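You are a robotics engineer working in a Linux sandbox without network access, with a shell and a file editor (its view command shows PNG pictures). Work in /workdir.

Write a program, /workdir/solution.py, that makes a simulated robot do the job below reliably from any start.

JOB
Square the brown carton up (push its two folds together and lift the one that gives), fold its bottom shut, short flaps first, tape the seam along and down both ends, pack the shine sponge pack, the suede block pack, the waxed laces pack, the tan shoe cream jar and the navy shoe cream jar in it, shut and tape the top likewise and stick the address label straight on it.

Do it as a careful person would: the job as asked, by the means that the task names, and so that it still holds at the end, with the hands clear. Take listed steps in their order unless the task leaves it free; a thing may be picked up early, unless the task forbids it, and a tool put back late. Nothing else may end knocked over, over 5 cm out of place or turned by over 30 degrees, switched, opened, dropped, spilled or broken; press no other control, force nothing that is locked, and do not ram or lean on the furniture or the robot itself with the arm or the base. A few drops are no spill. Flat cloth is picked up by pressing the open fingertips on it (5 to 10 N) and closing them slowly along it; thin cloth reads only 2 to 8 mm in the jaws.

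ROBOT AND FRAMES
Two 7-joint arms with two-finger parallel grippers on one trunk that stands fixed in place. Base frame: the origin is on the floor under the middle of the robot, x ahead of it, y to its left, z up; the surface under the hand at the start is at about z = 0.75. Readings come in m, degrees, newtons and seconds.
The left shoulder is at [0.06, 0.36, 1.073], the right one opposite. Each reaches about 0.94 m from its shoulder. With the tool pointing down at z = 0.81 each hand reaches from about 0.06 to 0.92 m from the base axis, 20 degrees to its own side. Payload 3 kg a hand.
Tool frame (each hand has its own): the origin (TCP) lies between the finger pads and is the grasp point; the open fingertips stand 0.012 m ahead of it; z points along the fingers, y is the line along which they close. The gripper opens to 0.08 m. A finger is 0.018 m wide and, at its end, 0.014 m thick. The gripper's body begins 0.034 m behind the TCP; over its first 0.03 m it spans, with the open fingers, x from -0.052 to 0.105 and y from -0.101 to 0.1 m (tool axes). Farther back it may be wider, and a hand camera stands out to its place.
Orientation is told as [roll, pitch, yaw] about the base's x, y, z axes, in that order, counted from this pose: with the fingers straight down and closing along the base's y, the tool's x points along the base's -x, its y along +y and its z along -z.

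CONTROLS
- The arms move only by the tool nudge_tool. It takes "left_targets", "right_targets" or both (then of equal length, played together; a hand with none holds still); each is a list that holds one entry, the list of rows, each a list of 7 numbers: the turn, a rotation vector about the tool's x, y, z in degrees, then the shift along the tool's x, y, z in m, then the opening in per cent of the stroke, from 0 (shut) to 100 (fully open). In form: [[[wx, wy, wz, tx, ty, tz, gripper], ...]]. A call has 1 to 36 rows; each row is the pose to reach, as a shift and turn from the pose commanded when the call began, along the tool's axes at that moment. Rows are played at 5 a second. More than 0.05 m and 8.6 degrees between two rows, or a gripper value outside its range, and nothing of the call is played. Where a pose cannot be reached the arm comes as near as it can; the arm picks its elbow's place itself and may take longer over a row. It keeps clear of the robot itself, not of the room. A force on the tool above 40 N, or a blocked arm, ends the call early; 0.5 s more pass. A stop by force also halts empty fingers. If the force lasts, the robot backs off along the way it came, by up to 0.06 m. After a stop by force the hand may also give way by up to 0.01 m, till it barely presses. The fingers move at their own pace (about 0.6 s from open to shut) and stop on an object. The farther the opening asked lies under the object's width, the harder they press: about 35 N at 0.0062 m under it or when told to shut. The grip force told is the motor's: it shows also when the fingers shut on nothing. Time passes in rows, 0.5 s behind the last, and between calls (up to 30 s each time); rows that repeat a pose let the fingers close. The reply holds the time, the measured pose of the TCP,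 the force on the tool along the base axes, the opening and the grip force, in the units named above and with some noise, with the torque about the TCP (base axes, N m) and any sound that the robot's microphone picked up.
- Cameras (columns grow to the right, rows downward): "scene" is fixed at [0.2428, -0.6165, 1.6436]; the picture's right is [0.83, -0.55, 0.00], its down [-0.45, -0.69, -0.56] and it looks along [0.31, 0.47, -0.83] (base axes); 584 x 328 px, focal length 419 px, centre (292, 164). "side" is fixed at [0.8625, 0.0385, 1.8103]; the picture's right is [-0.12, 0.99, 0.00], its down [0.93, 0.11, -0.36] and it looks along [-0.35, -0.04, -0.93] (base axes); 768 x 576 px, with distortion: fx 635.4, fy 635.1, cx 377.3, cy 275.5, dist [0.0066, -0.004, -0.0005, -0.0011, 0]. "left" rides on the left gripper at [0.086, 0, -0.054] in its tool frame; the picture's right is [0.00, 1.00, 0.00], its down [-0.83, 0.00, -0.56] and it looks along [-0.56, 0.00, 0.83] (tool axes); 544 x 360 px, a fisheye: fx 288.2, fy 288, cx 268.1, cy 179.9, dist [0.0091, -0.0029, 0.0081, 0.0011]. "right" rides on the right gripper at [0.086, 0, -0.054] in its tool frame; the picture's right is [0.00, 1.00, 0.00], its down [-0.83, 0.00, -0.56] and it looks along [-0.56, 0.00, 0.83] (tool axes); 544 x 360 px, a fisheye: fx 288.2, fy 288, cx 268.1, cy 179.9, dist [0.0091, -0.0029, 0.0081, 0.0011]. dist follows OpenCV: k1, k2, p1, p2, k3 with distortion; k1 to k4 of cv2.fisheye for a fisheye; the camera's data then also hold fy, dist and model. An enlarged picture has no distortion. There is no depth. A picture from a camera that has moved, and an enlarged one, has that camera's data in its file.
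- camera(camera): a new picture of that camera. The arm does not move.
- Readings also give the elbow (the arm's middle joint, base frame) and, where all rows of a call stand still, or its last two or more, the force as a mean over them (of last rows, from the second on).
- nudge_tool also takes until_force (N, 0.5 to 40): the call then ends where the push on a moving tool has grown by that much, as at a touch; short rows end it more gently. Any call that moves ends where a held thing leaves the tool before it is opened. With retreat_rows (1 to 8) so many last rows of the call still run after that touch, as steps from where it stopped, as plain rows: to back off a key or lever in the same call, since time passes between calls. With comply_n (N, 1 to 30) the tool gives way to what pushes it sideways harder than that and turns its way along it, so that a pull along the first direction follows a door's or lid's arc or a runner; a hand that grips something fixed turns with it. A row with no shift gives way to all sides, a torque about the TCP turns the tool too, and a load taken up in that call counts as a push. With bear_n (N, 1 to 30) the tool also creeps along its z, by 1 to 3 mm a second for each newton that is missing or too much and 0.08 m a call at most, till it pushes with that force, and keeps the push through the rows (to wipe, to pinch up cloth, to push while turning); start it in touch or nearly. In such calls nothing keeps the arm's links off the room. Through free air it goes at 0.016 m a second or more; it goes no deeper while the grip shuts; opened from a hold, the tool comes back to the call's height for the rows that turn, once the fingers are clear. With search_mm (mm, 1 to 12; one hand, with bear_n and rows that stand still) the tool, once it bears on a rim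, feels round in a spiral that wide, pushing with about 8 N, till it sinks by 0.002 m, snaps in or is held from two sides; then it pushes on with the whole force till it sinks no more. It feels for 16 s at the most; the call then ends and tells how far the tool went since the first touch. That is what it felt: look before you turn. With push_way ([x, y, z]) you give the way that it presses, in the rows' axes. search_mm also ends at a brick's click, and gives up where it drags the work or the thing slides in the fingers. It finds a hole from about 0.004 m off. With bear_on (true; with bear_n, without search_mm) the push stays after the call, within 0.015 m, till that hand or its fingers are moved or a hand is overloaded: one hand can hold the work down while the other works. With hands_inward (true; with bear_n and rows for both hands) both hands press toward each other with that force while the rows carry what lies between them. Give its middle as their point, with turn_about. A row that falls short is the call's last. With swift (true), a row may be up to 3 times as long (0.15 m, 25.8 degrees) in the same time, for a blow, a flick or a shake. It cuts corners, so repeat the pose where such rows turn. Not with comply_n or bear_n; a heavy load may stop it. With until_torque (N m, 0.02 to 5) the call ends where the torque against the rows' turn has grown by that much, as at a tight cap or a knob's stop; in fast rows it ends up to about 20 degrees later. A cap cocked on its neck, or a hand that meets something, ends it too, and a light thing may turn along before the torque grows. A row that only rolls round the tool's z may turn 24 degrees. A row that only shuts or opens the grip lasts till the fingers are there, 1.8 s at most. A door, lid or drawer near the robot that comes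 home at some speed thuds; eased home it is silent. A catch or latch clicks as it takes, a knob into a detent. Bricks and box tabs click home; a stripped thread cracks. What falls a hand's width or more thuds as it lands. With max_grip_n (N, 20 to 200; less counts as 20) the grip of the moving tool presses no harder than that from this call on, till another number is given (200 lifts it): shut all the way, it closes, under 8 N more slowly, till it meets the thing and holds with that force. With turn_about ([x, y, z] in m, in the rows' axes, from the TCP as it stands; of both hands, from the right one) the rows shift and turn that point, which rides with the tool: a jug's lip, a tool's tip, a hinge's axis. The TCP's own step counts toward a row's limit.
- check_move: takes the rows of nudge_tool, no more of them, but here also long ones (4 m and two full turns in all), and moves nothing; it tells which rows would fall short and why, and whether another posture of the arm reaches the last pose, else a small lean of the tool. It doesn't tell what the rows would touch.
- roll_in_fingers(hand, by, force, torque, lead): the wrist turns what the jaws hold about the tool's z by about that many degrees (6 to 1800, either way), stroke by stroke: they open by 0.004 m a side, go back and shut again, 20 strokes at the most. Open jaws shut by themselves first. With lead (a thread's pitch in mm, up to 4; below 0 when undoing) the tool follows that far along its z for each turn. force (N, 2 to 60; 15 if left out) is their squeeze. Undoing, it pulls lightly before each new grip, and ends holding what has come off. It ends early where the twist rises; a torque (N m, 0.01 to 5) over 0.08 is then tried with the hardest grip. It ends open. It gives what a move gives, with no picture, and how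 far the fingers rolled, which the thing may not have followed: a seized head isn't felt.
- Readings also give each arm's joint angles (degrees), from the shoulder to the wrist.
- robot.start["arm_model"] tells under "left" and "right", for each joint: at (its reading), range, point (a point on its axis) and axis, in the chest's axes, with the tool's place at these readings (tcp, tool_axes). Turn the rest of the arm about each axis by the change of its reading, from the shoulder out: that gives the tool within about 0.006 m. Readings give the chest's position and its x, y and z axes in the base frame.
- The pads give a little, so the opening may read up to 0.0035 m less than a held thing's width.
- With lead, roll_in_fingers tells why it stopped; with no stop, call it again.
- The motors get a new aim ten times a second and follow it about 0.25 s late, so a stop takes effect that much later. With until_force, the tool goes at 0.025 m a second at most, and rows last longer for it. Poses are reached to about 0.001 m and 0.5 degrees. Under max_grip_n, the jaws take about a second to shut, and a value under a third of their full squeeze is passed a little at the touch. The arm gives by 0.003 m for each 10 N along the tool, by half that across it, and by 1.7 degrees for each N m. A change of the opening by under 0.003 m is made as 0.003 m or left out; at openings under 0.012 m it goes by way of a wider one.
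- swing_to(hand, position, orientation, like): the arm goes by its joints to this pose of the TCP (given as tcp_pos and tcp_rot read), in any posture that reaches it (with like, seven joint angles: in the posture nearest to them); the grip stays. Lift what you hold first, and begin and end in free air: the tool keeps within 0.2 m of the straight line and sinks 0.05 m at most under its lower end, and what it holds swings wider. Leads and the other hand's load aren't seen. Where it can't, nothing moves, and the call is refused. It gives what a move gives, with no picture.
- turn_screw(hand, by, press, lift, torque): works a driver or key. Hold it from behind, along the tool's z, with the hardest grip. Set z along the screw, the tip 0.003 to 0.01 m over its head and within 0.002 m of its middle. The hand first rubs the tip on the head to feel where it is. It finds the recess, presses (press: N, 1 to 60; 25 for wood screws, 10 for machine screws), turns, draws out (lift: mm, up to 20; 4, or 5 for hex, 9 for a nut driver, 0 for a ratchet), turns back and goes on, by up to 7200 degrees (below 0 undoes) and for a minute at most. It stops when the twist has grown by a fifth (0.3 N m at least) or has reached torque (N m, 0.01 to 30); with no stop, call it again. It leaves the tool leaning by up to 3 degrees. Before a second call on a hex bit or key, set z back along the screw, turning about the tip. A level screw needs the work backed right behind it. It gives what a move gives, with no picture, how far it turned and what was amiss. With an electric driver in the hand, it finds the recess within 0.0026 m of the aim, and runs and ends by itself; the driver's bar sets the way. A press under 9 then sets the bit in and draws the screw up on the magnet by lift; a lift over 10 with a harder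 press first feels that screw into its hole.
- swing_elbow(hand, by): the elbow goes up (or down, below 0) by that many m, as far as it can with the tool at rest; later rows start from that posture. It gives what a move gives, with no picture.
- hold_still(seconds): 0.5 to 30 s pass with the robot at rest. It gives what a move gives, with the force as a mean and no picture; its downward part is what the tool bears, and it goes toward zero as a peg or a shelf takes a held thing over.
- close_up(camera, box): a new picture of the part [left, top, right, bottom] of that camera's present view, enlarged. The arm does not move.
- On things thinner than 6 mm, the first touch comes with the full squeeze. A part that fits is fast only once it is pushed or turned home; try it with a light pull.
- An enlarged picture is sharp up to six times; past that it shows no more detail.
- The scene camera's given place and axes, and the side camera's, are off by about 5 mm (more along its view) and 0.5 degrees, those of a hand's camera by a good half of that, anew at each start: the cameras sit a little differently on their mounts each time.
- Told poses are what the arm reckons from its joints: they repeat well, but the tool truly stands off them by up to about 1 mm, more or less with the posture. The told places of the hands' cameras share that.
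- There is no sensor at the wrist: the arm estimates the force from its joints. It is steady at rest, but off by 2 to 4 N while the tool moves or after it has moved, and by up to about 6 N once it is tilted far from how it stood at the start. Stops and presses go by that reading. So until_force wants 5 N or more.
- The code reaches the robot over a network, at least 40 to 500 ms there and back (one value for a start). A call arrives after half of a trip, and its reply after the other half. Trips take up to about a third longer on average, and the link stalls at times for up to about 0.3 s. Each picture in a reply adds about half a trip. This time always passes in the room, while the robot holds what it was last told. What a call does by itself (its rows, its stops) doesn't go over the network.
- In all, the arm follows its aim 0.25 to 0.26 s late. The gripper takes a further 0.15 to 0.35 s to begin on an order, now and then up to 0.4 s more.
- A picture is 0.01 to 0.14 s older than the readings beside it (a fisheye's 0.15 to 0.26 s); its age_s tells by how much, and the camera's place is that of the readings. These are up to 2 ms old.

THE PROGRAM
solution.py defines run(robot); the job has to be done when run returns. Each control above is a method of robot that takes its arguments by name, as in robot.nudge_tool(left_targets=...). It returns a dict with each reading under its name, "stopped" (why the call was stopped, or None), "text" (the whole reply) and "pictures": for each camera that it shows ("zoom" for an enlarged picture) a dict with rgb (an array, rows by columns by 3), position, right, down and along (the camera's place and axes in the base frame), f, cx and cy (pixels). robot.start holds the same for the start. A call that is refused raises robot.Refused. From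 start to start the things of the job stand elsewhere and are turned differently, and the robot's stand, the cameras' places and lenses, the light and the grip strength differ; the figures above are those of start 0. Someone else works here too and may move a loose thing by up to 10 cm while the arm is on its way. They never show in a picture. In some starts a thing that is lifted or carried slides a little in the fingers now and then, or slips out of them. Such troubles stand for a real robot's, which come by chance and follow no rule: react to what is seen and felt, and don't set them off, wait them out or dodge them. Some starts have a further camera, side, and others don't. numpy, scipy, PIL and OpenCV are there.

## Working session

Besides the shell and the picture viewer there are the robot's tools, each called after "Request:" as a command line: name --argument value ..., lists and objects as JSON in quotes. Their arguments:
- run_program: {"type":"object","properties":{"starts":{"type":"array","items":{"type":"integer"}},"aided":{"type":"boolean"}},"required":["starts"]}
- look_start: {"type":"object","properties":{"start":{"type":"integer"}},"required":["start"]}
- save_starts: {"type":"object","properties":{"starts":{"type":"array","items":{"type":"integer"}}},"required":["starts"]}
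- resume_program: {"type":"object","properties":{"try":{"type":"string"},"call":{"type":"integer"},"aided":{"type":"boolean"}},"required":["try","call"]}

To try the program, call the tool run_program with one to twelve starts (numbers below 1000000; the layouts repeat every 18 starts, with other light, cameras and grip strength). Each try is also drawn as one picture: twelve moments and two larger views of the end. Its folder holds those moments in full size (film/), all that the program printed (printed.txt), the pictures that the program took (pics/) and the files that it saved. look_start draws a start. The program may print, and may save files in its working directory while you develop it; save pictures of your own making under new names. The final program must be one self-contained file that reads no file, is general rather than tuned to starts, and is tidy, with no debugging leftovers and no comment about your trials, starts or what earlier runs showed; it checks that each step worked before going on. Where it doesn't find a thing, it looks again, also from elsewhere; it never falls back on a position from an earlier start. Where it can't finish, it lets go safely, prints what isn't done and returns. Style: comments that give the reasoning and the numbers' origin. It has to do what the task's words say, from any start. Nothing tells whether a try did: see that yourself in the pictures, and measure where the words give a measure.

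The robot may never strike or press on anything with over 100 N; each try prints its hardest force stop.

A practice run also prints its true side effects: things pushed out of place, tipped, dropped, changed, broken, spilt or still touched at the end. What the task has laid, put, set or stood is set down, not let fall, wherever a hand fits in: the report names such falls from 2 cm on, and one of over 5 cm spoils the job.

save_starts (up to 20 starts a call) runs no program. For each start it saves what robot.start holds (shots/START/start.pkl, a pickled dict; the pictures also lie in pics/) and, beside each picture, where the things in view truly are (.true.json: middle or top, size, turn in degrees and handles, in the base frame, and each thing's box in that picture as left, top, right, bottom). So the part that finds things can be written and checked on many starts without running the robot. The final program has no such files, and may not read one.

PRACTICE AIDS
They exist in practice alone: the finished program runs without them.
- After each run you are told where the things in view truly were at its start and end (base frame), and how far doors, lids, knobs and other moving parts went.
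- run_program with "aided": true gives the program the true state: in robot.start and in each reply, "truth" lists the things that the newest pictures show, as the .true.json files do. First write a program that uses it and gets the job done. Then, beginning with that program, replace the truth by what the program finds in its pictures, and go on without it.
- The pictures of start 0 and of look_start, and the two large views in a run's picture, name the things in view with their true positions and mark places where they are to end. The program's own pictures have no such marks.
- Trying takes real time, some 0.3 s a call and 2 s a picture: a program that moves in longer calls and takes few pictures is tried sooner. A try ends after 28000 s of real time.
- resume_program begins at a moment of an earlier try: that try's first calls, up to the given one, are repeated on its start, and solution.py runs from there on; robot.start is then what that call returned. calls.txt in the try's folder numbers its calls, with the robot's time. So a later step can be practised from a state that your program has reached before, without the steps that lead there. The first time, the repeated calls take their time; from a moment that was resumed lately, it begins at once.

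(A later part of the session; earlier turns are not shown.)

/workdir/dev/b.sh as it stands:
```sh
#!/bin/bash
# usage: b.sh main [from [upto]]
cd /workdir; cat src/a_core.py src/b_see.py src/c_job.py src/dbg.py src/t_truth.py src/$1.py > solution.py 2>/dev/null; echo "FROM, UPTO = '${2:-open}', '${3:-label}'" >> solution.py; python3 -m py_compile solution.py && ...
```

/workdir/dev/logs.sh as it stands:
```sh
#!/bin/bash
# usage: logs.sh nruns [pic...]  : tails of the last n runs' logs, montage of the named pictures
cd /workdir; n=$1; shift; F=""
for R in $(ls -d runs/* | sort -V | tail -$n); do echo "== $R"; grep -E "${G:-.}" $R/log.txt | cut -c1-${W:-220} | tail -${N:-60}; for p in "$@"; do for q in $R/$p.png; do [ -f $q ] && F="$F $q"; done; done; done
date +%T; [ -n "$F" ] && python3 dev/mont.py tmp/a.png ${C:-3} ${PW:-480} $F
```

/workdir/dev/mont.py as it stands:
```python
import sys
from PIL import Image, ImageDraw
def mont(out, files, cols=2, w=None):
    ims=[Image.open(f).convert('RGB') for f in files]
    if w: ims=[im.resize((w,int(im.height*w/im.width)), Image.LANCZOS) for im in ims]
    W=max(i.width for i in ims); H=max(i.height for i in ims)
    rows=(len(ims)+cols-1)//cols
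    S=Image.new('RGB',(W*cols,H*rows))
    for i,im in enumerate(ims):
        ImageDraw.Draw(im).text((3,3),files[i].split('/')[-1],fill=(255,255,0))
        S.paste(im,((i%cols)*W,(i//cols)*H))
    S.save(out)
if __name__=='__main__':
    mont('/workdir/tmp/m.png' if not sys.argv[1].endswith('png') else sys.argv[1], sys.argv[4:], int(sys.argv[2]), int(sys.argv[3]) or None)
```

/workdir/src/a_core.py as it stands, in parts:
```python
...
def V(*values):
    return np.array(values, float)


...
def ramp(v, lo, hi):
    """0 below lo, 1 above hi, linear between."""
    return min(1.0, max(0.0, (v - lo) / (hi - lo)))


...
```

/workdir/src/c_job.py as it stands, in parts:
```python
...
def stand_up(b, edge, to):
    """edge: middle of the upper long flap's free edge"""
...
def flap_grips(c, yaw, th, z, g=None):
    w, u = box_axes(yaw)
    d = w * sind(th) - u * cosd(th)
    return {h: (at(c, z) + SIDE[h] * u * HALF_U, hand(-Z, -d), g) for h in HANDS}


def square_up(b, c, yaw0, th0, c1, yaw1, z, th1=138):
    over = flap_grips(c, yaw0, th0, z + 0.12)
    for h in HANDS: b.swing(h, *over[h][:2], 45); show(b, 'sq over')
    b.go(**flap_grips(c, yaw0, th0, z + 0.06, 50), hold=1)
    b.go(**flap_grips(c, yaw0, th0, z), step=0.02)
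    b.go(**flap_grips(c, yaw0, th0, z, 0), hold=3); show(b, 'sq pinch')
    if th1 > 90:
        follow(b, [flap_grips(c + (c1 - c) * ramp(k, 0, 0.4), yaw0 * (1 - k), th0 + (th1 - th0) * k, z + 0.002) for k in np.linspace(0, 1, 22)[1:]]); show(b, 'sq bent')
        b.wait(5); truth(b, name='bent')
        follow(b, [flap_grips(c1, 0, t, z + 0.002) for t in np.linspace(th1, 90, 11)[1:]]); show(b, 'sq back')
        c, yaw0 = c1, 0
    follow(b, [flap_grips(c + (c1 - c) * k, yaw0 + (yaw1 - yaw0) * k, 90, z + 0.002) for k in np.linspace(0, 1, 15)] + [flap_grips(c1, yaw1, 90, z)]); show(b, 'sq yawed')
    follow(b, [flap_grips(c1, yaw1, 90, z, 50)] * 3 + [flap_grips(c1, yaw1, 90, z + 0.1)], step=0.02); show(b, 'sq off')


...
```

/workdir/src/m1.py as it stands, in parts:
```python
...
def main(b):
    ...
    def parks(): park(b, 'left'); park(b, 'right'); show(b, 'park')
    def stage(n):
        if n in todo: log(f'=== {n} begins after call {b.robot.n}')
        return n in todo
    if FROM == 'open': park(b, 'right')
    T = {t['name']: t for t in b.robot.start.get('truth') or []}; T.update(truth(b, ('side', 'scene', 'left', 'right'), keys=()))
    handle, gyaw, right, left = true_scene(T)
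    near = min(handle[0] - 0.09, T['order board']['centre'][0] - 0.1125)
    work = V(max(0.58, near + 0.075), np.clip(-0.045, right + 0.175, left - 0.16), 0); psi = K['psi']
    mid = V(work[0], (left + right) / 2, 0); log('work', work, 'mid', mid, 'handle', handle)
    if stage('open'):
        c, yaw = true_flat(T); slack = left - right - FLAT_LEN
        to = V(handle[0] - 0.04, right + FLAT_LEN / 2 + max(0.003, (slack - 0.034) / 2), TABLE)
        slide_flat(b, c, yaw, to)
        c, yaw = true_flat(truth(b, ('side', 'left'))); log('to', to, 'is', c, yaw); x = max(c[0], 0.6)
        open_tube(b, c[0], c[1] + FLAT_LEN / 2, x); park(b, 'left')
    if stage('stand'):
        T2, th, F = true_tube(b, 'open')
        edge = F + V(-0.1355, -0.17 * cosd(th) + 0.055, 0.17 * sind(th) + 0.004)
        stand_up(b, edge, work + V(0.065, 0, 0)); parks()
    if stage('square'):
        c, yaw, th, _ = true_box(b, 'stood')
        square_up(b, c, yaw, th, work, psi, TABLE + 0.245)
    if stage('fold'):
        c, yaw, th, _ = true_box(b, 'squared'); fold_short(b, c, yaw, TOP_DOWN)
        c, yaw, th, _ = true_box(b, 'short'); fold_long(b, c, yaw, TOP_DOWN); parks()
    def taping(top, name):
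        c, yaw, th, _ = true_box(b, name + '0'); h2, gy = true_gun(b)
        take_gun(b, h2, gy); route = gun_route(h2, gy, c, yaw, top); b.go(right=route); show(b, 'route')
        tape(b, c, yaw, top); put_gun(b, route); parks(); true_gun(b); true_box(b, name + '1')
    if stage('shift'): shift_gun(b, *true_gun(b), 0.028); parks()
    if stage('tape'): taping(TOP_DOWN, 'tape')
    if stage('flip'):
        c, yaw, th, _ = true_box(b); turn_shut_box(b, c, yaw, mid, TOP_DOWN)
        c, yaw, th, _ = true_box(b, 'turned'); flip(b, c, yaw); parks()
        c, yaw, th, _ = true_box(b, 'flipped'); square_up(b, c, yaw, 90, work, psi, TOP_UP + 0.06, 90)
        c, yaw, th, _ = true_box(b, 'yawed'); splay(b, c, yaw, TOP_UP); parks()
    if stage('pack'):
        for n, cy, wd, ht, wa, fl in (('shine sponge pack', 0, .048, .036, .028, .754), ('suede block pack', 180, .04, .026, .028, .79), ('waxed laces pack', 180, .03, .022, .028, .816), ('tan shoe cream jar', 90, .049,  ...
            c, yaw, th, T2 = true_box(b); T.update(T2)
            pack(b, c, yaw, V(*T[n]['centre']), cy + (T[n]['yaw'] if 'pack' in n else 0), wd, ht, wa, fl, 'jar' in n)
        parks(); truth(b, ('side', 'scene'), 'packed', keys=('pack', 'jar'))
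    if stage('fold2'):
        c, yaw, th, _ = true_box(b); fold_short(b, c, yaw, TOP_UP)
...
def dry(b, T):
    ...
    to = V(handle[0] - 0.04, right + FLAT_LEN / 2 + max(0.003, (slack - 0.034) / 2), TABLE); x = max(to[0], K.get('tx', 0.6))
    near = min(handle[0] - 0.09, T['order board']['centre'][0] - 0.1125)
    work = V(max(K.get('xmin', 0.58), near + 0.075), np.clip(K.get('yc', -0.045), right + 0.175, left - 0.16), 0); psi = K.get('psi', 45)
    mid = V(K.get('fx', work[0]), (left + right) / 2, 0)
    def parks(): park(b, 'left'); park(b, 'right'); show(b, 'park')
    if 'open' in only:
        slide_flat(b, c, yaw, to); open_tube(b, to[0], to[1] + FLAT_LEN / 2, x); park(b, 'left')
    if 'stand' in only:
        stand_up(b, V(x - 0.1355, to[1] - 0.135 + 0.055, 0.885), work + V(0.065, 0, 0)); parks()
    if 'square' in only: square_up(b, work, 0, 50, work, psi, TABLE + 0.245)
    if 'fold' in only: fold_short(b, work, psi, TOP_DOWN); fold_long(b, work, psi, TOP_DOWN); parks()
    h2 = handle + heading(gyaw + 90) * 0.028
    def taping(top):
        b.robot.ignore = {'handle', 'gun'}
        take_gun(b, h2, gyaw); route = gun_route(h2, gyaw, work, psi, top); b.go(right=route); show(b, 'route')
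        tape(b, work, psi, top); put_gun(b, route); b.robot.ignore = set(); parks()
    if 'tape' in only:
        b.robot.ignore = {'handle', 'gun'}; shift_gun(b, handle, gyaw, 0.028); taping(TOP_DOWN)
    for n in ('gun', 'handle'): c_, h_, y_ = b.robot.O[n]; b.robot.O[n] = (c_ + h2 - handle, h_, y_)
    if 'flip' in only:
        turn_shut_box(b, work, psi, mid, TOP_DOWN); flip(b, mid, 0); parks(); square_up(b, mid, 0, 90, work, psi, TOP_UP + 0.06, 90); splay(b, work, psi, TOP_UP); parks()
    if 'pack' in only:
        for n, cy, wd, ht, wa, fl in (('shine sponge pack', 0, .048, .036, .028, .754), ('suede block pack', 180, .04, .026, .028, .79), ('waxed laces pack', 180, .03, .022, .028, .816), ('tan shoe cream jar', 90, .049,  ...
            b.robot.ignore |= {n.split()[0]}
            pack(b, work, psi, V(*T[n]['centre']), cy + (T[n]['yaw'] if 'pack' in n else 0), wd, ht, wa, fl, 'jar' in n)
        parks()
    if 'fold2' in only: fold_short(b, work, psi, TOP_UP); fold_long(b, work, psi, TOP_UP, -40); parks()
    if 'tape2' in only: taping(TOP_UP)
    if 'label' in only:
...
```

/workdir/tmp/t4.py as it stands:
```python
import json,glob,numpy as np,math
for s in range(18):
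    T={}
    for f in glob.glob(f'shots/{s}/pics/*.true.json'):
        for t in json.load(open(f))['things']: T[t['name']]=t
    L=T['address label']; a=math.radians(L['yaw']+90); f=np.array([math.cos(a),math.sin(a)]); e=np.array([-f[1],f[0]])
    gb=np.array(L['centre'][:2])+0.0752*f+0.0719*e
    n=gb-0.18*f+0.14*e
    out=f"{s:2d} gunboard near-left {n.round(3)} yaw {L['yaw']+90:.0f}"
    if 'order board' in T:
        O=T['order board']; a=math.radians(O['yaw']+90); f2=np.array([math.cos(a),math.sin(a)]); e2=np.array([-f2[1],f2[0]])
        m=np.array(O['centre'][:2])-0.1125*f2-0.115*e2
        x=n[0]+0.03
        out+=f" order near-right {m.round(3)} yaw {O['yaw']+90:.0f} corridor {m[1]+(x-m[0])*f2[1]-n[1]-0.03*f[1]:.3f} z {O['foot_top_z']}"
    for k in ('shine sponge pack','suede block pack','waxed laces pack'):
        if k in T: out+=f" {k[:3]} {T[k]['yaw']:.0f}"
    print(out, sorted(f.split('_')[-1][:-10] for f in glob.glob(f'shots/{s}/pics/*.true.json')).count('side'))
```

View /workdir/tmp/a.png

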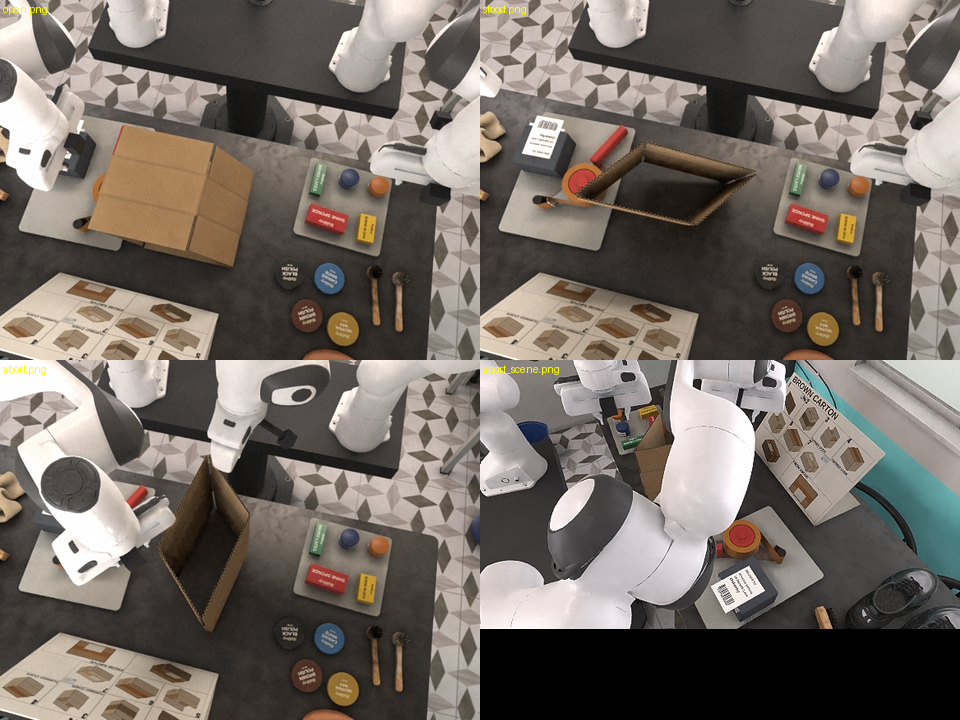

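```bash
cd /workdir; python3 - <<'E'
s=open('src/c_job.py').read()
s=s.replace("def square_up(b, c, yaw0, th0, c1, yaw1, z, th1=138):","def square_up(b, c, yaw0, th0, mid, c1, yaw1, z, th1=138):")
s=s.replace("flap_grips(c + (c1 - c) * ramp(k, 0, 0.4), yaw0 * (1 - k)","flap_grips(c + (mid - c) * ramp(k, 0, 0.4), yaw0 * (1 - k)")
s=s.replace("flap_grips(c1, 0, t, z + 0.002) for t in np.linspace(th1","flap_grips(mid, 0, t, z + 0.002) for t in np.linspace(th1")
s=s.replace("c, yaw0 = c1, 0","c, yaw0 = mid, 0")
open('src/c_job.py','w').write(s)
s=open('src/m1.py').read()
s=s.replace("right + 0.175","right + 0.195")
s=s.replace("stand_up(b, edge, work + V(0.065, 0, 0))","stand_up(b, edge, mid + V(0.065, 0, 0))").replace("0.885), work + V(0.065, 0, 0))","0.885), mid + V(0.065, 0, 0))")
s=s.replace("square_up(b, c, yaw, th, work,","square_up(b, c, yaw, th, mid, work,").replace("square_up(b, c, yaw, 90, work,","square_up(b, c, yaw, 90, mid, work,")
s=s.replace("square_up(b, work, 0, 50, work,","square_up(b, mid, 0, 50, mid, work,").replace("square_up(b, mid, 0, 90, work,","square_up(b, mid, 0, 90, mid, work,")
open('src/m1.py','w').write(s)
E
python3 tmp/t4.py; dev/b.sh m1 stand tape; time python3 dev/dry.py m1 all 2>&1 | cut -c1-260
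```

```text
 0 gunboard near-left [ 0.403 -0.262] yaw 4 order near-right [0.376 0.217] yaw -4 corridor 0.473 z [0.75, 0.759] shi -97 sue -1 wax -4 1
 1 gunboard near-left [ 0.492 -0.372] yaw 0 order near-right [0.478 0.136] yaw -1 corridor 0.507 z [0.75, 0.759] shi -94 sue 2 wax -1 1
 2 gunboard near-left [ 0.559 -0.192] yaw -1 order near-right [0.538 0.254] yaw 1 corridor 0.448 z [0.75, 0.759] shi -92 sue 4 wax 1 1
 3 gunboard near-left [ 0.485 -0.265] yaw 0 shi -93 sue 3 wax 0 1
 4 gunboard near-left [ 0.379 -0.276] yaw 6 order near-right [0.396 0.255] yaw 0 corridor 0.528 z [0.75, 0.759] shi -93 sue 3 wax 0 1
 5 gunboard near-left [ 0.394 -0.191] yaw 2 order near-right [0.381 0.26 ] yaw -3 corridor 0.448 z [0.75, 0.759] shi -96 sue 0 wax -3 1
 6 gunboard near-left [ 0.509 -0.247] yaw -1 order near-right [0.494 0.233] yaw 2 corridor 0.483 z [0.75, 0.759] shi -91 sue 5 wax 2 1
 7 gunboard near-left [ 0.545 -0.323] yaw 2 order near-right [0.488 0.148] yaw 4 corridor 0.476 z [0.75, 0.759] shi -89 sue 7 wax 4 1
 8 gunboard near-left [ 0.478 -0.298] yaw -1 order near-right [0.472 0.19 ] yaw -7 corridor 0.484 z [0.75, 0.759] shi -100 sue -4 wax -7 1
 9 gunboard near-left [ 0.514 -0.24 ] yaw -2 order near-right [0.487 0.206] yaw -3 corridor 0.444 z [0.75, 0.759] shi -96 sue 0 wax -3 1
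10 gunboard near-left [ 0.435 -0.265] yaw 0 order near-right [0.443 0.205] yaw 0 corridor 0.470 z [0.75, 0.759] shi -93 sue 3 wax 0 1
11 gunboard near-left [ 0.57  -0.192] yaw -1 order near-right [0.529 0.264] yaw 1 corridor 0.458 z [0.75, 0.759] shi -92 sue 4 wax 1 1
12 gunboard near-left [ 0.584 -0.293] yaw -2 order near-right [0.592 0.162] yaw 0 corridor 0.456 z [0.75, 0.759] shi -93 sue 3 wax 0 1
13 gunboard near-left [ 0.514 -0.315] yaw 5 order near-right [0.49  0.168] yaw -1 corridor 0.479 z [0.75, 0.759] shi -94 sue 2 wax -1 1
14 gunboard near-left [ 0.582 -0.293] yaw -1 order near-right [0.584 0.152] yaw -1 corridor 0.445 z [0.75, 0.759] shi -94 sue 2 wax -1 1
15 gunboard near-left [ 0.488 -0.292] yaw -2 order near-right [0.494 0.169] yaw 0 corridor 0.462 z [0.75, 0.759] shi -93 sue 3 wax 0 1
16 gunboard near-left [ 0.628 -0.35 ] yaw -2 order near-right [0.598 0.098] yaw 4 corridor 0.453 z [0.75, 0.759] shi -89 sue 7 wax 4 1
17 gunboard near-left [ 0.493 -0.31 ] yaw 1 shi -93 sue 3 wax 0 1
built m1 stand tape
 0 t=703 n=251 near: r swing sinks -0.141; near: l swing sinks -0.143; gp near: r limit j2 1; f beside: r hits gun 0.003; f clamp: r hits gun 0.003; f down: r hits gun -0.001; f off: r hits gun 0.001; sq yawed: l limit j7 0.781; sq off: l limit j7 0.781; sp ov
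 1 t=703 n=251 near: r swing sinks -0.103; near: l swing sinks -0.132; su front: r limit j4 0.500; gp near: r limit j2 0.500; gp down: r limit j2 0.500; gp off: r limit j2 0.500; sq yawed: l limit j7 2; sq off: l limit j7 2; sp over: arms 0.013; p over: l swin
 2 t=697 n=249 near: r swing sinks -0.125; near: l swing sinks -0.124; park: r swing off -0.187; gp near: r limit j2 1; sp over: arms 0.013; p shut: l limit j7 0.500; p above: l limit j7 0.864 
 3 t=703 n=251 near: r swing sinks -0.108; near: l swing sinks -0.163; gp near: r limit j2 2; sq yawed: l limit j7 0.803; sq off: l limit j7 0.803; sp over: arms 0.014; p shut: l limit j7 0.500; p above: l limit j7 1 
 4 t=706 n=251 near: r swing sinks -0.140; near: l swing sinks -0.133; gp near: r limit j2 2; f beside: r hits gun 0.003; f clamp: r hits gun 0.003; f off: r hits gun 0.005; sq yawed: l limit j7 0.778; sq off: l limit j7 0.778; sp over: arms 0.014; p shut: l l
 5 t=697 n=248 near: r swing sinks -0.128; near: l swing sinks -0.155; gp near: r limit j2 1; f beside: r hits gun 0.003; f clamp: r hits gun 0.003; f down: r hits gun -0.001; f off: r hits gun 0.001; sp over: arms 0.015; p shut: l limit j7 0.500; p above: l l
 6 t=700 n=250 near: r swing sinks -0.114; near: l swing sinks -0.144; gp near: r limit j2 2; sq yawed: l limit j7 0.775; sq off: l limit j7 0.775; sp over: arms 0.014; p shut: l limit j7 0.500; p above: l limit j7 1 
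 7 t=702 n=251 near: r swing sinks -0.100; near: l swing sinks -0.112; gp near: r limit j2 1; gp down: r limit j2 1; gp off: r limit j2 1; sq yawed: l limit j7 1; sq off: l limit j7 1; sp over: arms 0.014; p over: l swing sinks -0.074 
 8 t=701 n=249 near: r swing sinks -0.094; near: l swing sinks -0.160; gp near: r limit j2 0.786; gp down: r limit j2 3; gp off: r limit j2 3; sq yawed: l limit j7 0.931; sq off: l limit j7 0.931; sp over: arms 0.014; p shut: l limit j7 0.500; p above: l limit
 9 t=700 n=250 near: r swing sinks -0.106; near: l swing sinks -0.124; gp near: r limit j2 2; sq yawed: l limit j7 0.787; sq off: l limit j7 0.787; sp over: arms 0.014; p shut: l limit j7 0.500; p above: l limit j7 1 
10 t=699 n=249 near: r swing sinks -0.111; near: l swing sinks -0.146; gp near: r limit j2 0.725; f beside: r hits gun 0.003; f clamp: r hits gun 0.003; f down: r hits gun 0.004; f off: r hits gun 0.001; sq yawed: l limit j7 0.805; sq off: l limit j7 0.805; sp
11 t=699 n=249 near: r swing sinks -0.098; near: l swing sinks -0.117; park: r swing off -0.183; gp near: r limit j2 1; sp over: arms 0.013; p shut: l limit j7 0.500; p above: l limit j7 0.911 
12 t=699 n=249 near: r swing sinks -0.111; near: l swing sinks -0.150; gp near: r limit j2 0.876; gp down: r limit j2 3; gp off: r limit j2 3; park: l swing sinks -0.045; park: r swing sinks -0.046; sp over: arms 0.009; p shut: l limit j7 0.500; p above: l lim
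13 t=704 n=251 near: r swing sinks -0.134; near: l swing sinks -0.154; gp near: r limit j2 2; gp down: r limit j2 0.887; gp off: r limit j2 0.887; sq yawed: l limit j7 1; sq off: l limit j7 1; sp over: arms 0.014; p shut: l limit j7 0.500; p above: l limit j7 
14 t=699 n=249 near: r swing sinks -0.122; near: l swing sinks -0.153; gp near: r limit j2 1; gp down: r limit j2 2; gp off: r limit j2 2; park: l swing sinks -0.046; park: r swing sinks -0.046; sp over: arms 0.009; p shut: l limit j7 0.500; p above: l limit j
15 t=700 n=249 near: r swing sinks -0.151; near: l swing sinks -0.155; gp near: r limit j2 0.871; sq yawed: l limit j7 0.965; sq off: l limit j7 0.965; sp over: arms 0.014; p shut: l limit j7 0.500; p above: l limit j7 1 
16 t=696 n=249 near: r swing sinks -0.149; near: l swing sinks -0.148; su front: r limit j5 0.500; su in: r limit j5 0.500; su shut: r limit j5 0.500; su lift: r limit j5 2; park: r swing sinks -0.049; gp near: r limit j2 1; gp down: r limit j2 0.690; gp off: 
17 t=702 n=251 near: r swing sinks -0.101; near: l swing sinks -0.155; gp near: r limit j2 1; gp down: r limit j2 2; gp off: r limit j2 2; sq yawed: l limit j7 1; sq off: l limit j7 1; sp over: arms 0.014; p over: l swing sinks -0.046; p shut: l limit j7 0.500
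real	1m0.924s
user	1m59.483s
sys	0m0.193s
```

Request:
resume_program --try "runs/044_start5" --call 33 --aided true

```text
start 5: the program ran to its end; ended at 340 s after 106 calls; force stops 0; side effects: none; picture: runs/045_start5/film.png
truly, at the start (base frame, m): brown carton middle [0.538, 0.111, 0.752], turned -91.0 degrees; shine sponge pack middle [0.554, 0.326, 0.777], turned -96.0 degrees; brown carton inside top [0.494, 0.112, 0.838], turned -91.0 degrees; suede block pack middle [0.555, 0.431, 0.772], turned 0.0 degrees; waxed laces pack middle [0.447, 0.289, 0.77], turned -3.0 degrees; tan shoe cream jar middle [0.436, 0.448, 0.779], turned -93.0 degrees; navy shoe cream jar middle [0.431, 0.368, 0.779], turned -93.0 degrees; address label middle [0.506, -0.399, 0.834], turned -88.0 degrees; brown carton back top flap middle [0.628, -0.061, 0.762], turned to 0.0 degrees (shut 90.0, open 0.0); brown carton back wall middle [0.534, -0.059, 0.762], turned to 178.0 degrees (shut 90.0, open 0.0); order board middle [0.499, 0.369, 0.754], turned -93.0 degrees; brown carton front top flap middle [0.632, 0.109, 0.752], turned to 0.0 degrees (shut 90.0, open 0.0); brown carton left top flap middle [0.629, 0.144, 0.759], turned to 0.0 degrees (shut 90.0, open 0.0); red tape gun middle [0.576, -0.24, 0.788], turned 2.0 degrees; brown carton back bottom flap middle [0.441, -0.057, 0.762], turned to 0.0 degrees (shut 90.0, open 0.0); brown carton left wall middle [0.539, 0.146, 0.759], turned to 2.0 degrees (shut 90.0, open 0.0)
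truly, at the end (base frame, m): brown carton middle [0.568, -0.076, 0.886], turned -33.0 degrees; shine sponge pack middle [0.554, 0.327, 0.777], turned -96.0 degrees; brown carton inside top [0.615, -0.003, 0.931], turned -33.0 degrees; suede block pack middle [0.555, 0.432, 0.772], turned 0.0 degrees; waxed laces pack middle [0.447, 0.29, 0.77], turned -3.0 degrees; tan shoe cream jar middle [0.436, 0.449, 0.779], turned -93.0 degrees; navy shoe cream jar middle [0.431, 0.369, 0.779], turned -93.0 degrees; address label middle [0.506, -0.399, 0.834], turned -88.0 degrees; label feeder middle [0.532, -0.399, 0.796], turned -88.0 degrees; order board middle [0.499, 0.37, 0.754], turned -93.0 degrees; tape gun board middle [0.58, -0.325, 0.754], turned -88.0 degrees; canvas white lid middle [0.7, 0.36, 0.764], turned -105.0 degrees; black polish dauber middle [0.712, 0.48, 0.764], turned 10.0 degrees; red tape gun middle [0.573, -0.214, 0.788], turned 1.0 degrees; white-bristled dauber middle [0.713, 0.54, 0.764], turned 5.0 degrees; beige rag middle [0.542, -0.619, 0.767], its own corners [[0.553, -0.625, 0.753], [0.625, -0.666, 0.753], [0.474, -0.722, 0.757], [0.47, -0.579, 0.753]], 38% lying open
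truly, parts that move: brown carton back top flap turns from 90 (shut) to 0 (open) degrees: 0 at the start, 0 to 1.9 on the way, 1.9 at the end; brown carton back wall turns from 90 (shut) to 0 (open) degrees: 178 at the start, 45 to 178 on the way, 90.6 at the end; brown carton front top flap turns from 90 (shut) to 0 (open) degrees: 0 at the start, 0 to 1.2 on the way, 0.6 at the end; brown carton left top flap turns from 90 (shut) to 0 (open) degrees: 0 at the start, -0.6 to 0.3 on the way, -0.5 at the end; brown carton back bottom flap turns from 90 (shut) to 0 (open) degrees: 0 at the start, -3.3 to 90.3 on the way, 90.3 at the end; brown carton left wall turns from 90 (shut) to 0 (open) degrees: 2 at the start, 2 to 135 on the way, 89.4 at the end; brown carton left bottom flap turns from 90 (shut) to 0 (open) degrees: 0 at the start, -0.4 to 150.5 on the way, 90.3 at the end; brown carton front bottom flap turns from 90 (shut) to 0 (open) degrees: 0 at the start, 0 to 90.3 on the way, 90.3 at the end
```

```bash
cd /workdir; N=150 W=150 C=3 dev/logs.sh 1 stood squared short tape0 tape1 end_scene | awk '/^\[/{printf "\n%s", $0; next} {sub(/^ +/,""); printf " | %s", $0}' | cut -c1-260
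```

```text
 | == runs/045_start5
[4] truth:  | work [0.58       0.01034234 0.        ] mid [0.58       0.03673826 0.        ] handle [ 0.48212564 -0.25974837  0.834     ] | === stand begins after call 4
[6] truth: C@[0.594,-0.003,0.752] y-89.0 t0; inside@[0.549,-0.003,0.838] y-89.0 tNone; back wall=130; right wall=50; back top=0; back bot=0; right top
[7] su swung t=93.0  | r [0.564,-0.056,1.08] [0,0,90] F [1,-3,0] T [0.4,-0.1,0.2] w 0.0481 q [-41,42,90,106,-43,78,-30] sw 47
[8] su front t=97.1  | r [0.432,-0.057,0.886] [-90,0,90] F [4,0,0] T [-0.2,0.1,0.2] w 0.0559 q [-69,-32,133,148,-110,66,90] sw -24
[9] su in t=98.6  | r [0.484,-0.057,0.886] [-90,0,90] F [3,1,0] T [-0.1,0.1,0.2] w 0.0559 q [-76,-36,131,142,-116,61,91] sw -27
[10] su shut t=100.7  | r [0.484,-0.057,0.886] [-90,0,90] F [3,0,0] T [-0.1,0.2,0.2] w 0.0032 q [-75,-36,131,142,-116,61,91] sw -27
[11] su lift t=103.4  | r [0.485,-0.057,0.986] [-90,0,90] F [3,0,-4] T [-0.0,0.2,-0.0] w 0.0032 q [-64,-12,115,149,-122,66,74] sw -11
[12] su turned t=109.9  | r [0.645,0.037,1.06] [10,0,90] F [-1,-2,-3] T [0.3,-0.2,0.0] w 0.0032 q [-123,-43,140,64,30,91,-69] sw -27
[13] su down t=113.0  | r [0.645,0.037,0.997] [0,0,90] F [2,-1,1] T [0.3,0.2,0.1] w 0.0032 q [-114,-40,136,83,28,69,-71] sw -27
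[14] su off t=116.3  | r [0.645,0.037,1.116] [0,0,90] F [2,0,-1] T [0.2,0.1,-0.0] w 0.0322 q [-116,-37,134,70,25,84,-68] sw -27
[16] park t=121.0  | r [0.55,-0.42,1.13] [0,0,0] F [1,-1,0] T [0.1,0.0,0.1] w 0.0322 q [-100,48,113,120,-44,85,27] sw 54 | === square begins after call 16
[18] truth: C@[0.499,0.073,0.886] y-90.0 t90; inside@[0.585,0.073,0.931] y-90.0 tNone; left bot=0; right bot=-0; left wall=57; front bot=0 | box [0.5718 0.0254 0.    ] 0.0 56.8 Fz 0.886
[19] sq over t=124.8  | l [0.572,0.147,1.115] [0,0,-33] F [0,0,-1] T [-0.1,0.3,-0.1] w 0.0476 q [-60,37,98,110,-38,79,16] sw 43
[20] sq over t=127.5  | r [0.572,-0.096,1.115] [0,0,-33] F [2,-2,-1] T [0.3,0.1,-0.1] w 0.0322 q [-50,36,93,106,-37,79,86] sw 41
[23] sq pinch t=132.6  | l [0.572,0.147,0.995] [0,0,-33] F [0,0,0] T [-0.1,0.1,-0.1] w 0.0032 q [-54,40,86,120,-45,65,20] sw 42 | r [0.572,-0.097,0.995] [0,0,-33] F [0,0,1] T [0.2,-0.1,0.1] w 0.0032 q [-44,40,82,115,-44,66,90] sw 41
[24] sq bent t=137.7  | l [0.579,0.157,0.997] [0,0,47] F [-5,-5,-1] T [0.2,-0.0,-0.6] w 0.0035 q [-51,24,77,121,-28,56,88] sw 24 | r [0.581,-0.085,0.997] [0,0,47] F [4,4,-2] T [0.1,-0.0,-0.5] w 0.0035 q [-42,54,87,111,-56,75,16] sw 56
[26] truth: C@[0.517,-0.024,0.888] y-90.0 t90; inside@[0.604,-0.025,0.933] y-90.0 tNone; right bot=-0; left bot=0; back bot=-0; front bot=0; right wal
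[27] sq back t=147.4  | l [0.58,0.159,0.997] [0,0,0] F [-1,0,0] T [0.1,-0.0,-0.2] w 0.0032 q [-54,34,82,120,-38,61,48] sw 35 | r [0.58,-0.085,0.997] [0,0,0] F [1,-1,0] T [0.0,-0.1,0.1] w 0.0032 q [-42,46,83,112,-50,70,60] sw 48
[28] sq yawed t=151.5  | l [0.487,0.089,0.995] [0,0,50] F [0,1,-1] T [0.1,-0.0,-0.1] w 0.003 q [-62,17,96,132,-22,52,98] sw 18 | r [0.673,-0.068,0.995] [0,0,50] F [0,-1,1] T [0.1,0.2,0.1] w 0.0032 q [-27,59,78,89,-58,81,5] sw 59
[29] sq off t=154.4  | l [0.486,0.089,1.095] [0,0,50] F [-1,-2,0] T [0.2,0.0,-0.2] w 0.04 q [-74,24,113,124,-24,68,101] sw 25 | r [0.673,-0.069,1.095] [0,0,50] F [1,-1,0] T [-0.0,-0.1,-0.0] w 0.0403 q [-26,53,82,80,-52,90,2] sw 58 | === fold begins after call 
[31] truth: C@[0.524,-0.057,0.886] y-40.0 t90; inside@[0.58,0.01,0.931] y-40.0 tNone; right bot=-0; left bot=-0; back bot=-0; front bot=-0; right wall | box [0.5799 0.0096 0.    ] 50.0 90.0 Fz 0.886
[32] fs over t=161.0  | l [0.43,0.136,1.084] [0,0,-130] F [1,-1,-1] T [0.2,0.0,-0.1] w 0.04 q [-78,46,120,136,-40,76,-66] sw 47
[33] fs over t=162.7  | r [0.73,-0.116,1.084] [0,0,50] F [1,0,-1] T [0.1,0.3,0.0] w 0.0403 q [-18,46,61,71,-39,84,-12] sw 42
[35] fs beside t=165.9  | l [0.43,0.135,0.984] [1,0,-130] F [0,-2,8] T [-0.2,-0.3,0.0] w 0.08 q [-74,43,107,144,-48,61,-63] sw 43 | r [0.73,-0.116,0.984] [1,0,50] F [1,0,7] T [0.5,0.3,0.1] w 0.08 q [-20,50,58,80,-42,73,-9] sw 41
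[36] fs level t=171.2  | l [0.474,0.098,0.946] [1,0,-130] F [-3,2,8] T [-0.0,-0.2,0.1] w 0.0794 q [-55,38,90,135,-48,55,-64] sw 39 | r [0.686,-0.079,0.947] [0,0,50] F [2,-2,8] T [0.3,0.4,0.1] w 0.0798 q [-20,48,58,90,-43,67,-2] sw 40
[37] fs under t=174.5  | l [0.47,0.101,0.914] [1,0,-130] F [3,-2,4] T [0.1,-0.2,-0.0] w 0.08 q [-52,38,84,136,-51,51,-62] sw 38 | r [0.689,-0.081,0.915] [0,0,50] F [-2,1,6] T [0.2,0.3,0.3] w 0.08 q [-19,51,56,90,-45,64,-2] sw 40
[39] truth: C@[0.524,-0.057,0.886] y-40.0 t90; inside@[0.58,0.01,0.931] y-40.0 tNone; left wall=90; right wall=90; left bot=150; right bot=150; left t
[41] fs off t=185.7  | l [0.445,0.123,1.075] [0,0,-130] F [0,-1,0] T [0.1,-0.1,-0.2] w 0.08 q [-74,44,116,134,-40,74,-66] sw 45 | r [0.715,-0.104,1.075] [0,0,50] F [1,-1,-2] T [0.2,0.1,-0.1] w 0.08 q [-20,44,62,76,-38,82,-10] sw 41
[43] truth: C@[0.524,-0.057,0.886] y-40.0 t90; inside@[0.58,0.009,0.931] y-40.0 tNone; right bot=90; left bot=90; left wall=90; right wall=90; back bo | box [0.58   0.0095 0.    ] 50.0 89.9 Fz 0.886
[44] fl over t=189.4  | l [0.626,0.119,1.136] [0,0,-130] F [0,0,0] T [0.0,0.0,-0.1] w 0.08 q [-42,38,85,94,-38,84,-83] sw 43
[45] fl over t=192.3  | r [0.53,-0.103,1.13] [0,-30,50] F [2,0,-1] T [0.1,0.3,0.2] w 0.08 q [-80,44,114,134,-47,42,9] sw 45
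[46] fl beside t=194.6  | l [0.626,0.118,1.006] [0,0,-130] F [0,-1,0] T [0.1,0.1,-0.1] w 0.08 q [-40,43,77,106,-45,70,-79] sw 43 | r [0.531,-0.104,1.0] [0,-30,50] F [3,0,1] T [-0.1,0.3,0.1] w 0.08 q [-70,35,92,141,-56,22,14] sw 35
[47] fl shut t=201.3  | l [0.584,0.067,0.954] [0,0,-130] F [-3,-3,7] T [-0.0,0.1,0.1] w 0.08 q [-35,44,74,111,-48,63,-71] sw 43 | r [0.572,-0.053,0.958] [0,-30,50] F [4,3,11] T [0.0,0.2,0.2] w 0.08 q [-43,34,69,130,-60,17,19] sw 32
[49] truth: C@[0.524,-0.057,0.886] y-39.0 t90; inside@[0.579,0.01,0.931] y-39.0 tNone; back bot=87; front bot=83; left bot=90; right bot=90; back wall
[50] fl off t=210.1  | l [0.604,0.093,1.05] [0,0,-130] F [0,-1,-1] T [0.1,-0.0,-0.1] w 0.08 q [-41,40,82,105,-41,73,-78] sw 42 | r [0.552,-0.078,1.053] [0,-30,50] F [1,0,-3] T [0.1,0.1,0.2] w 0.08 q [-68,36,97,134,-50,30,11] sw 38
[52] park t=217.0  | r [0.55,-0.42,1.13] [0,0,0] F [2,-2,-1] T [0.0,0.1,-0.0] w 0.08 q [-100,48,113,120,-43,85,27] sw 54 | === shift begins after call 52
[54] truth: tape gun board@[0.579,-0.325,0.754] y-88.0 t0; red tape gun@[0.576,-0.24,0.788] y1.0 t0
[55] gs over t=220.6  | r [0.525,-0.259,1.009] [0,0,1] F [1,0,1] T [0.4,0.1,0.1] w 0.08 q [-83,46,103,134,-49,69,47] sw 48
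[58] gs shut t=225.9  | r [0.525,-0.26,0.809] [0,0,1] F [1,0,0] T [0.0,0.1,0.1] w 0.0219 q [-61,50,67,135,-71,48,57] sw 45
[60] gs off t=230.6  | r [0.524,-0.232,1.009] [0,0,1] F [2,0,0] T [0.1,0.1,0.1] w 0.0359 q [-79,45,102,133,-48,68,50] sw 47
[62] park t=233.6  | r [0.55,-0.421,1.13] [0,0,0] F [0,-1,-1] T [0.2,0.0,0.1] w 0.0359 q [-99,48,113,120,-44,86,27] sw 55 | === tape begins after call 62
[64] truth: C@[0.525,-0.057,0.886] y-39.0 t90; inside@[0.58,0.01,0.931] y-39.0 tNone; back bot=50 | box [0.5798 0.0106 0.    ] 51.0 90 Fz 0.886
[66] truth: tape gun board@[0.58,-0.325,0.754] y-88.0 t0; red tape gun@[0.575,-0.214,0.788] y1.0 t0
[67] g over t=240.7  | r [0.524,-0.233,0.991] [0,27,-179] F [2,-1,0] T [0.1,0.2,0.1] w 0.0359 q [-82,72,103,148,-95,72,-109] sw 73
[70] g shut t=246.6  | r [0.524,-0.233,0.791] [0,27,-179] F [1,0,1] T [-0.1,0.5,0.3] w 0.0219 q [-71,76,72,144,-126,62,-97] sw 73
[71] g lift t=248.5  | r [0.523,-0.233,0.83] [0,26,-179] F [1,1,-5] T [-0.2,0.4,0.1] w 0.0219 q [-74,74,78,146,-119,64,-99] sw 73
[72] route t=255.4  | r [0.77,-0.145,1.151] [21,-62,32] F [2,-2,-6] T [0.2,0.1,0.2] w 0.0219 q [-52,78,93,101,-64,28,-4] sw 82
[73] h over t=257.5  | l [0.502,0.073,1.119] [0,-25,-39] F [2,-3,1] T [0.3,0.2,0.1] w 0.08 q [-74,44,115,134,-54,51,30] sw 45
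[75] h near t=261.7  | l [0.525,0.054,0.964] [0,-25,-39] F [3,-4,10] T [0.5,0.1,0.2] w 0.0798 q [-52,34,81,135,-67,28,40] sw 33
[76] h press t=264.1  | l [0.525,0.054,0.953] [0,-25,-39] F [3,-5,13] T [0.3,0.1,0.1] w 0.0789 q [-49,33,78,135,-69,26,41] sw 33
[78] t near t=267.5  | r [0.748,-0.127,1.066] [22,-61,32] F [3,-2,-4] T [0.2,0.5,0.2] w 0.0219 q [-53,82,86,106,-75,21,2] sw 81
[79] t wall t=270.1  | r [0.733,-0.115,1.067] [19,-62,34] F [8,-4,-5] T [0.0,-0.1,0.3] w 0.0219 q [-53,79,84,109,-78,18,7] sw 77
[80] t up t=273.6  | r [0.733,-0.115,1.117] [19,-62,34] F [6,-3,-7] T [-0.4,-0.2,0.1] w 0.0219 q [-54,77,90,108,-75,23,6] sw 78
[81] t corner t=275.6  | r [0.683,-0.074,1.145] [-12,-62,62] F [6,-2,2] T [0.1,0.1,0.4] w 0.0219 q [-54,63,88,113,-90,17,21] sw 65
[83] t half t=281.9  | r [0.613,-0.018,1.145] [-11,-63,61] F [5,-2,4] T [0.1,0.4,0.5] w 0.0219 q [-52,80,100,122,-111,37,34] sw 84
[86] h2 near t=289.0  | l [0.624,0.066,0.968] [0,-15,-129] F [0,-1,0] T [0.1,0.0,-0.1] w 0.08 q [-37,67,84,98,-53,76,-73] sw 68
[87] h2 press t=291.3  | l [0.624,0.065,0.953] [0,-15,-129] F [-1,-1,9] T [0.3,0.1,-0.1] w 0.08 q [-36,67,83,99,-54,75,-73] sw 67
[88] t top t=298.2  | r [0.415,0.143,1.122] [-60,-45,101] F [5,-1,2] T [-0.3,0.2,0.4] w 0.0221 q [-30,60,102,135,-132,68,54] sw 63
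[89] t corner2 t=300.5  | r [0.404,0.152,1.107] [-60,-45,101] F [2,0,0] T [0.1,0.7,0.3] w 0.0219 q [-28,60,101,135,-134,69,57] sw 62
[90] t down t=304.4  | r [0.395,0.156,1.064] [-64,-44,105] F [-11,8,22] T [-0.3,-0.8,0.6] w 0.0281 q [-25,59,95,137,-141,70,61] sw 60
[91] t off t=307.0  | r [0.384,0.168,1.168] [-60,-45,101] F [3,0,-6] T [0.3,0.4,0.3] w 0.0219 q [-26,59,107,131,-126,72,52] sw 63
[92] h2 off t=308.9  | l [0.624,0.185,1.009] [0,-15,-129] F [-1,-2,0] T [0.2,-0.1,-0.3] w 0.08 q [-54,64,91,105,-50,81,-81] sw 68
[94] t back t=315.2  | r [0.614,-0.018,1.192] [-11,-62,61] F [3,0,-6] T [0.2,0.4,0.4] w 0.0219 q [-50,82,106,120,-107,43,30] sw 89
[96] gp near t=325.1  | r [0.524,-0.232,0.832] [0,27,-179] F [1,0,-5] T [-0.1,0.4,-0.0] w 0.0219 q [-74,76,78,146,-120,64,-99] sw 74
[97] gp down t=327.2  | r [0.524,-0.232,0.792] [0,27,-179] F [1,0,-3] T [0.1,0.6,0.2] w 0.0219 q [-72,77,72,144,-126,63,-97] sw 74
[98] gp off t=330.1  | r [0.524,-0.232,0.991] [0,27,-179] F [1,1,-1] T [-0.2,0.1,0.0] w 0.0359 q [-81,73,103,147,-95,73,-108] sw 74
[100] park t=335.6  | r [0.55,-0.42,1.13] [0,0,0] F [1,0,-1] T [0.1,0.1,0.1] w 0.0359 q [-100,48,113,119,-43,85,26] sw 53
[102] truth: tape gun board@[0.58,-0.325,0.754] y-88.0 t0; red tape gun@[0.573,-0.214,0.788] y1.0 t0
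[104] truth: C@[0.568,-0.076,0.886] y-33.0 t90; inside@[0.615,-0.003,0.931] y-33.0 tNone | box [ 0.6154 -0.003   0.    ] 57.0 90 Fz 0.886 | === end after call 104
[106] truth: C@[0.568,-0.076,0.886] y-33.0 t90; inside@[0.615,-0.003,0.931] y-33.0 tNone | 10:10:09
```

View /workdir/tmp/a.png

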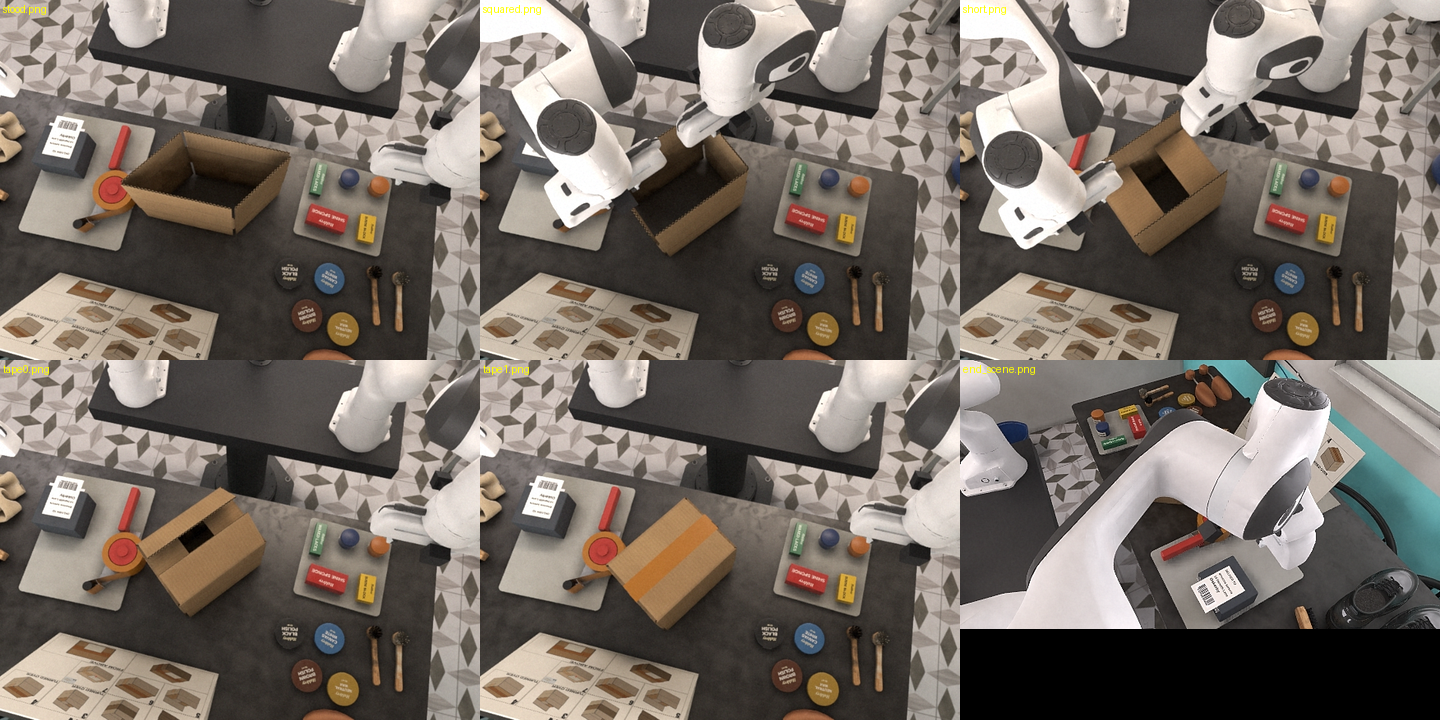

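```bash
cd /workdir; cat dev/cam.py; ls runs/045_start5/film runs/045_start5/pics | head -60; grep -n "" runs/045_start5/calls.txt | sed -n '110,125p' | cut -c1-200; ls runs/*/*gun*.png tmp/*gun* 2>/dev/null | head
```

```text
import numpy as np, cv2
def project(P, X):
    X = np.asarray(X, float); d = X - P['position']
    a, b, c = d @ P['right'], d @ P['down'], d @ P['along']
    fy = P.get('fy', P['f']); k = P.get('dist')
    if P.get('model') == 'fisheye':
        r = np.hypot(a, b) + 1e-12; th = np.arctan2(r, c); t2 = th * th
        s = th * (1 + t2 * (k[0] + t2 * (k[1] + t2 * (k[2] + t2 * k[3])))) / r
        x, y = a * s, b * s
    else:
        c = np.maximum(c, 1e-6); x, y = a / c, b / c
        if k is not None:
            r2 = x * x + y * y; g = 1 + r2 * (k[0] + r2 * (k[1] + r2 * k[4]))
            x, y = x * g + 2 * k[2] * x * y + k[3] * (r2 + 2 * x * x), y * g + k[2] * (r2 + 2 * y * y) + 2 * k[3] * x * y
    return np.stack([P['cx'] + P['f'] * x, P['cy'] + fy * y], -1)
def rays(P, uv):
    uv = np.asarray(uv, float); fy = P.get('fy', P['f']); k = P.get('dist')
    x = (uv[..., 0] - P['cx']) / P['f']; y = (uv[..., 1] - P['cy']) / fy
    if P.get('model') == 'fisheye':
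        rd = np.hypot(x, y) + 1e-12; th = rd.copy()
        for _ in range(8):
            t2 = th * th; th = rd / (1 + t2 * (k[0] + t2 * (k[1] + t2 * (k[2] + t2 * k[3]))))
        a, b, c = x / rd * np.sin(th), y / rd * np.sin(th), np.cos(th)
    else:
        a, b = x, y
        if k is not None:
            for _ in range(6):
                r2 = a * a + b * b; g = 1 + r2 * (k[0] + r2 * (k[1] + r2 * k[4]))
                a, b = (x - 2 * k[2] * a * b - k[3] * (r2 + 2 * a * a)) / g, (y - k[2] * (r2 + 2 * b * b) - 2 * k[3] * a * b) / g
        c = np.ones_like(a)
    d = a[..., None] * P['right'] + b[..., None] * P['down'] + c[..., None] * P['along']
    return d / np.linalg.norm(d, axis=-1, keepdims=True)
def on_z(P, uv, z):
    d = rays(P, uv); return P['position'] + d * ((z - P['position'][2]) / d[..., 2])[..., None]
def ortho(P, z, x0, x1, y0, y1, res):
    xs = np.arange(x1, x0, -res); ys = np.arange(y1, y0, -res)
    X = np.stack(list(np.meshgrid(xs, ys, indexing='ij')) + [np.full((len(xs), len(ys)), z)], -1)
    uv = project(P, X).astype(np.float32)
    return cv2.remap(P['rgb'], uv[..., 0], uv[..., 1], cv2.INTER_LINEAR)
def load(path):
    import json
    from PIL import Image
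    P = json.load(open(path + '.json'))
    for k in ('position', 'right', 'down', 'along', 'dist'):
        if k in P: P[k] = np.array(P[k], float)
    P['rgb'] = np.array(Image.open(path + '.png').convert('RGB'))
    return P
runs/045_start5/film:
00_0s.png
01_25s.png
02_52s.png
03_82s.png
04_97s.png
05_122s.png
06_156s.png
07_187s.png
08_231s.png
09_270s.png
10_336s.png
11_340s.png

runs/045_start5/pics:
047_side.json
047_side.png
049_scene.json
049_scene.png
050_left.json
050_left.png
051_right.json
051_right.png
052_side.json
052_side.png
053_scene.json
053_scene.png
068_side.json
068_side.png
069_scene.json
069_scene.png
079_side.json
079_side.png
084_side.json
084_side.png
085_scene.json
085_scene.png
095_side.json
095_side.png
099_side.json
099_side.png
100_scene.json
100_scene.png
107_side.json
107_side.png
112_side.json
112_side.png
113_scene.json
113_scene.png
123_side.json
123_side.png
124_scene.json
124_scene.png
125_side.json
125_side.png
126_scene.json
126_scene.png
167_side.json
167_side.png
168_scene.json
110:110 265.6 s swing_elbow
111:111 267.5 s nudge_tool
112:112 270.1 s nudge_tool
113:113 273.6 s nudge_tool
114:114 275.6 s nudge_tool
115:115 277.4 s swing_elbow
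116:116 281.9 s nudge_tool
117:117 283.2 s swing_elbow
118:118 284.9 s nudge_tool
119:119 289.0 s nudge_tool
120:120 291.3 s nudge_tool
121:121 298.2 s nudge_tool
122:122 300.5 s nudge_tool
123:123 304.4 s nudge_tool
124:124 307.0 s nudge_tool
125:125 308.9 s nudge_tool
runs/002_start0/gun_top.png
runs/002_start0/gun_top_z.png
runs/002_start0/gun_top_z2.png
runs/002_start0/z_gun.png
runs/002_start0/z_gun2.png
```

```bash
cd /workdir; python3 dev/mont.py tmp/a.png 2 700 runs/002_start0/gun_top.png runs/002_start0/gun_top_z.png runs/002_start0/gun_top_z2.png runs/002_start0/z_gun.png
```

```text
(no output)
```

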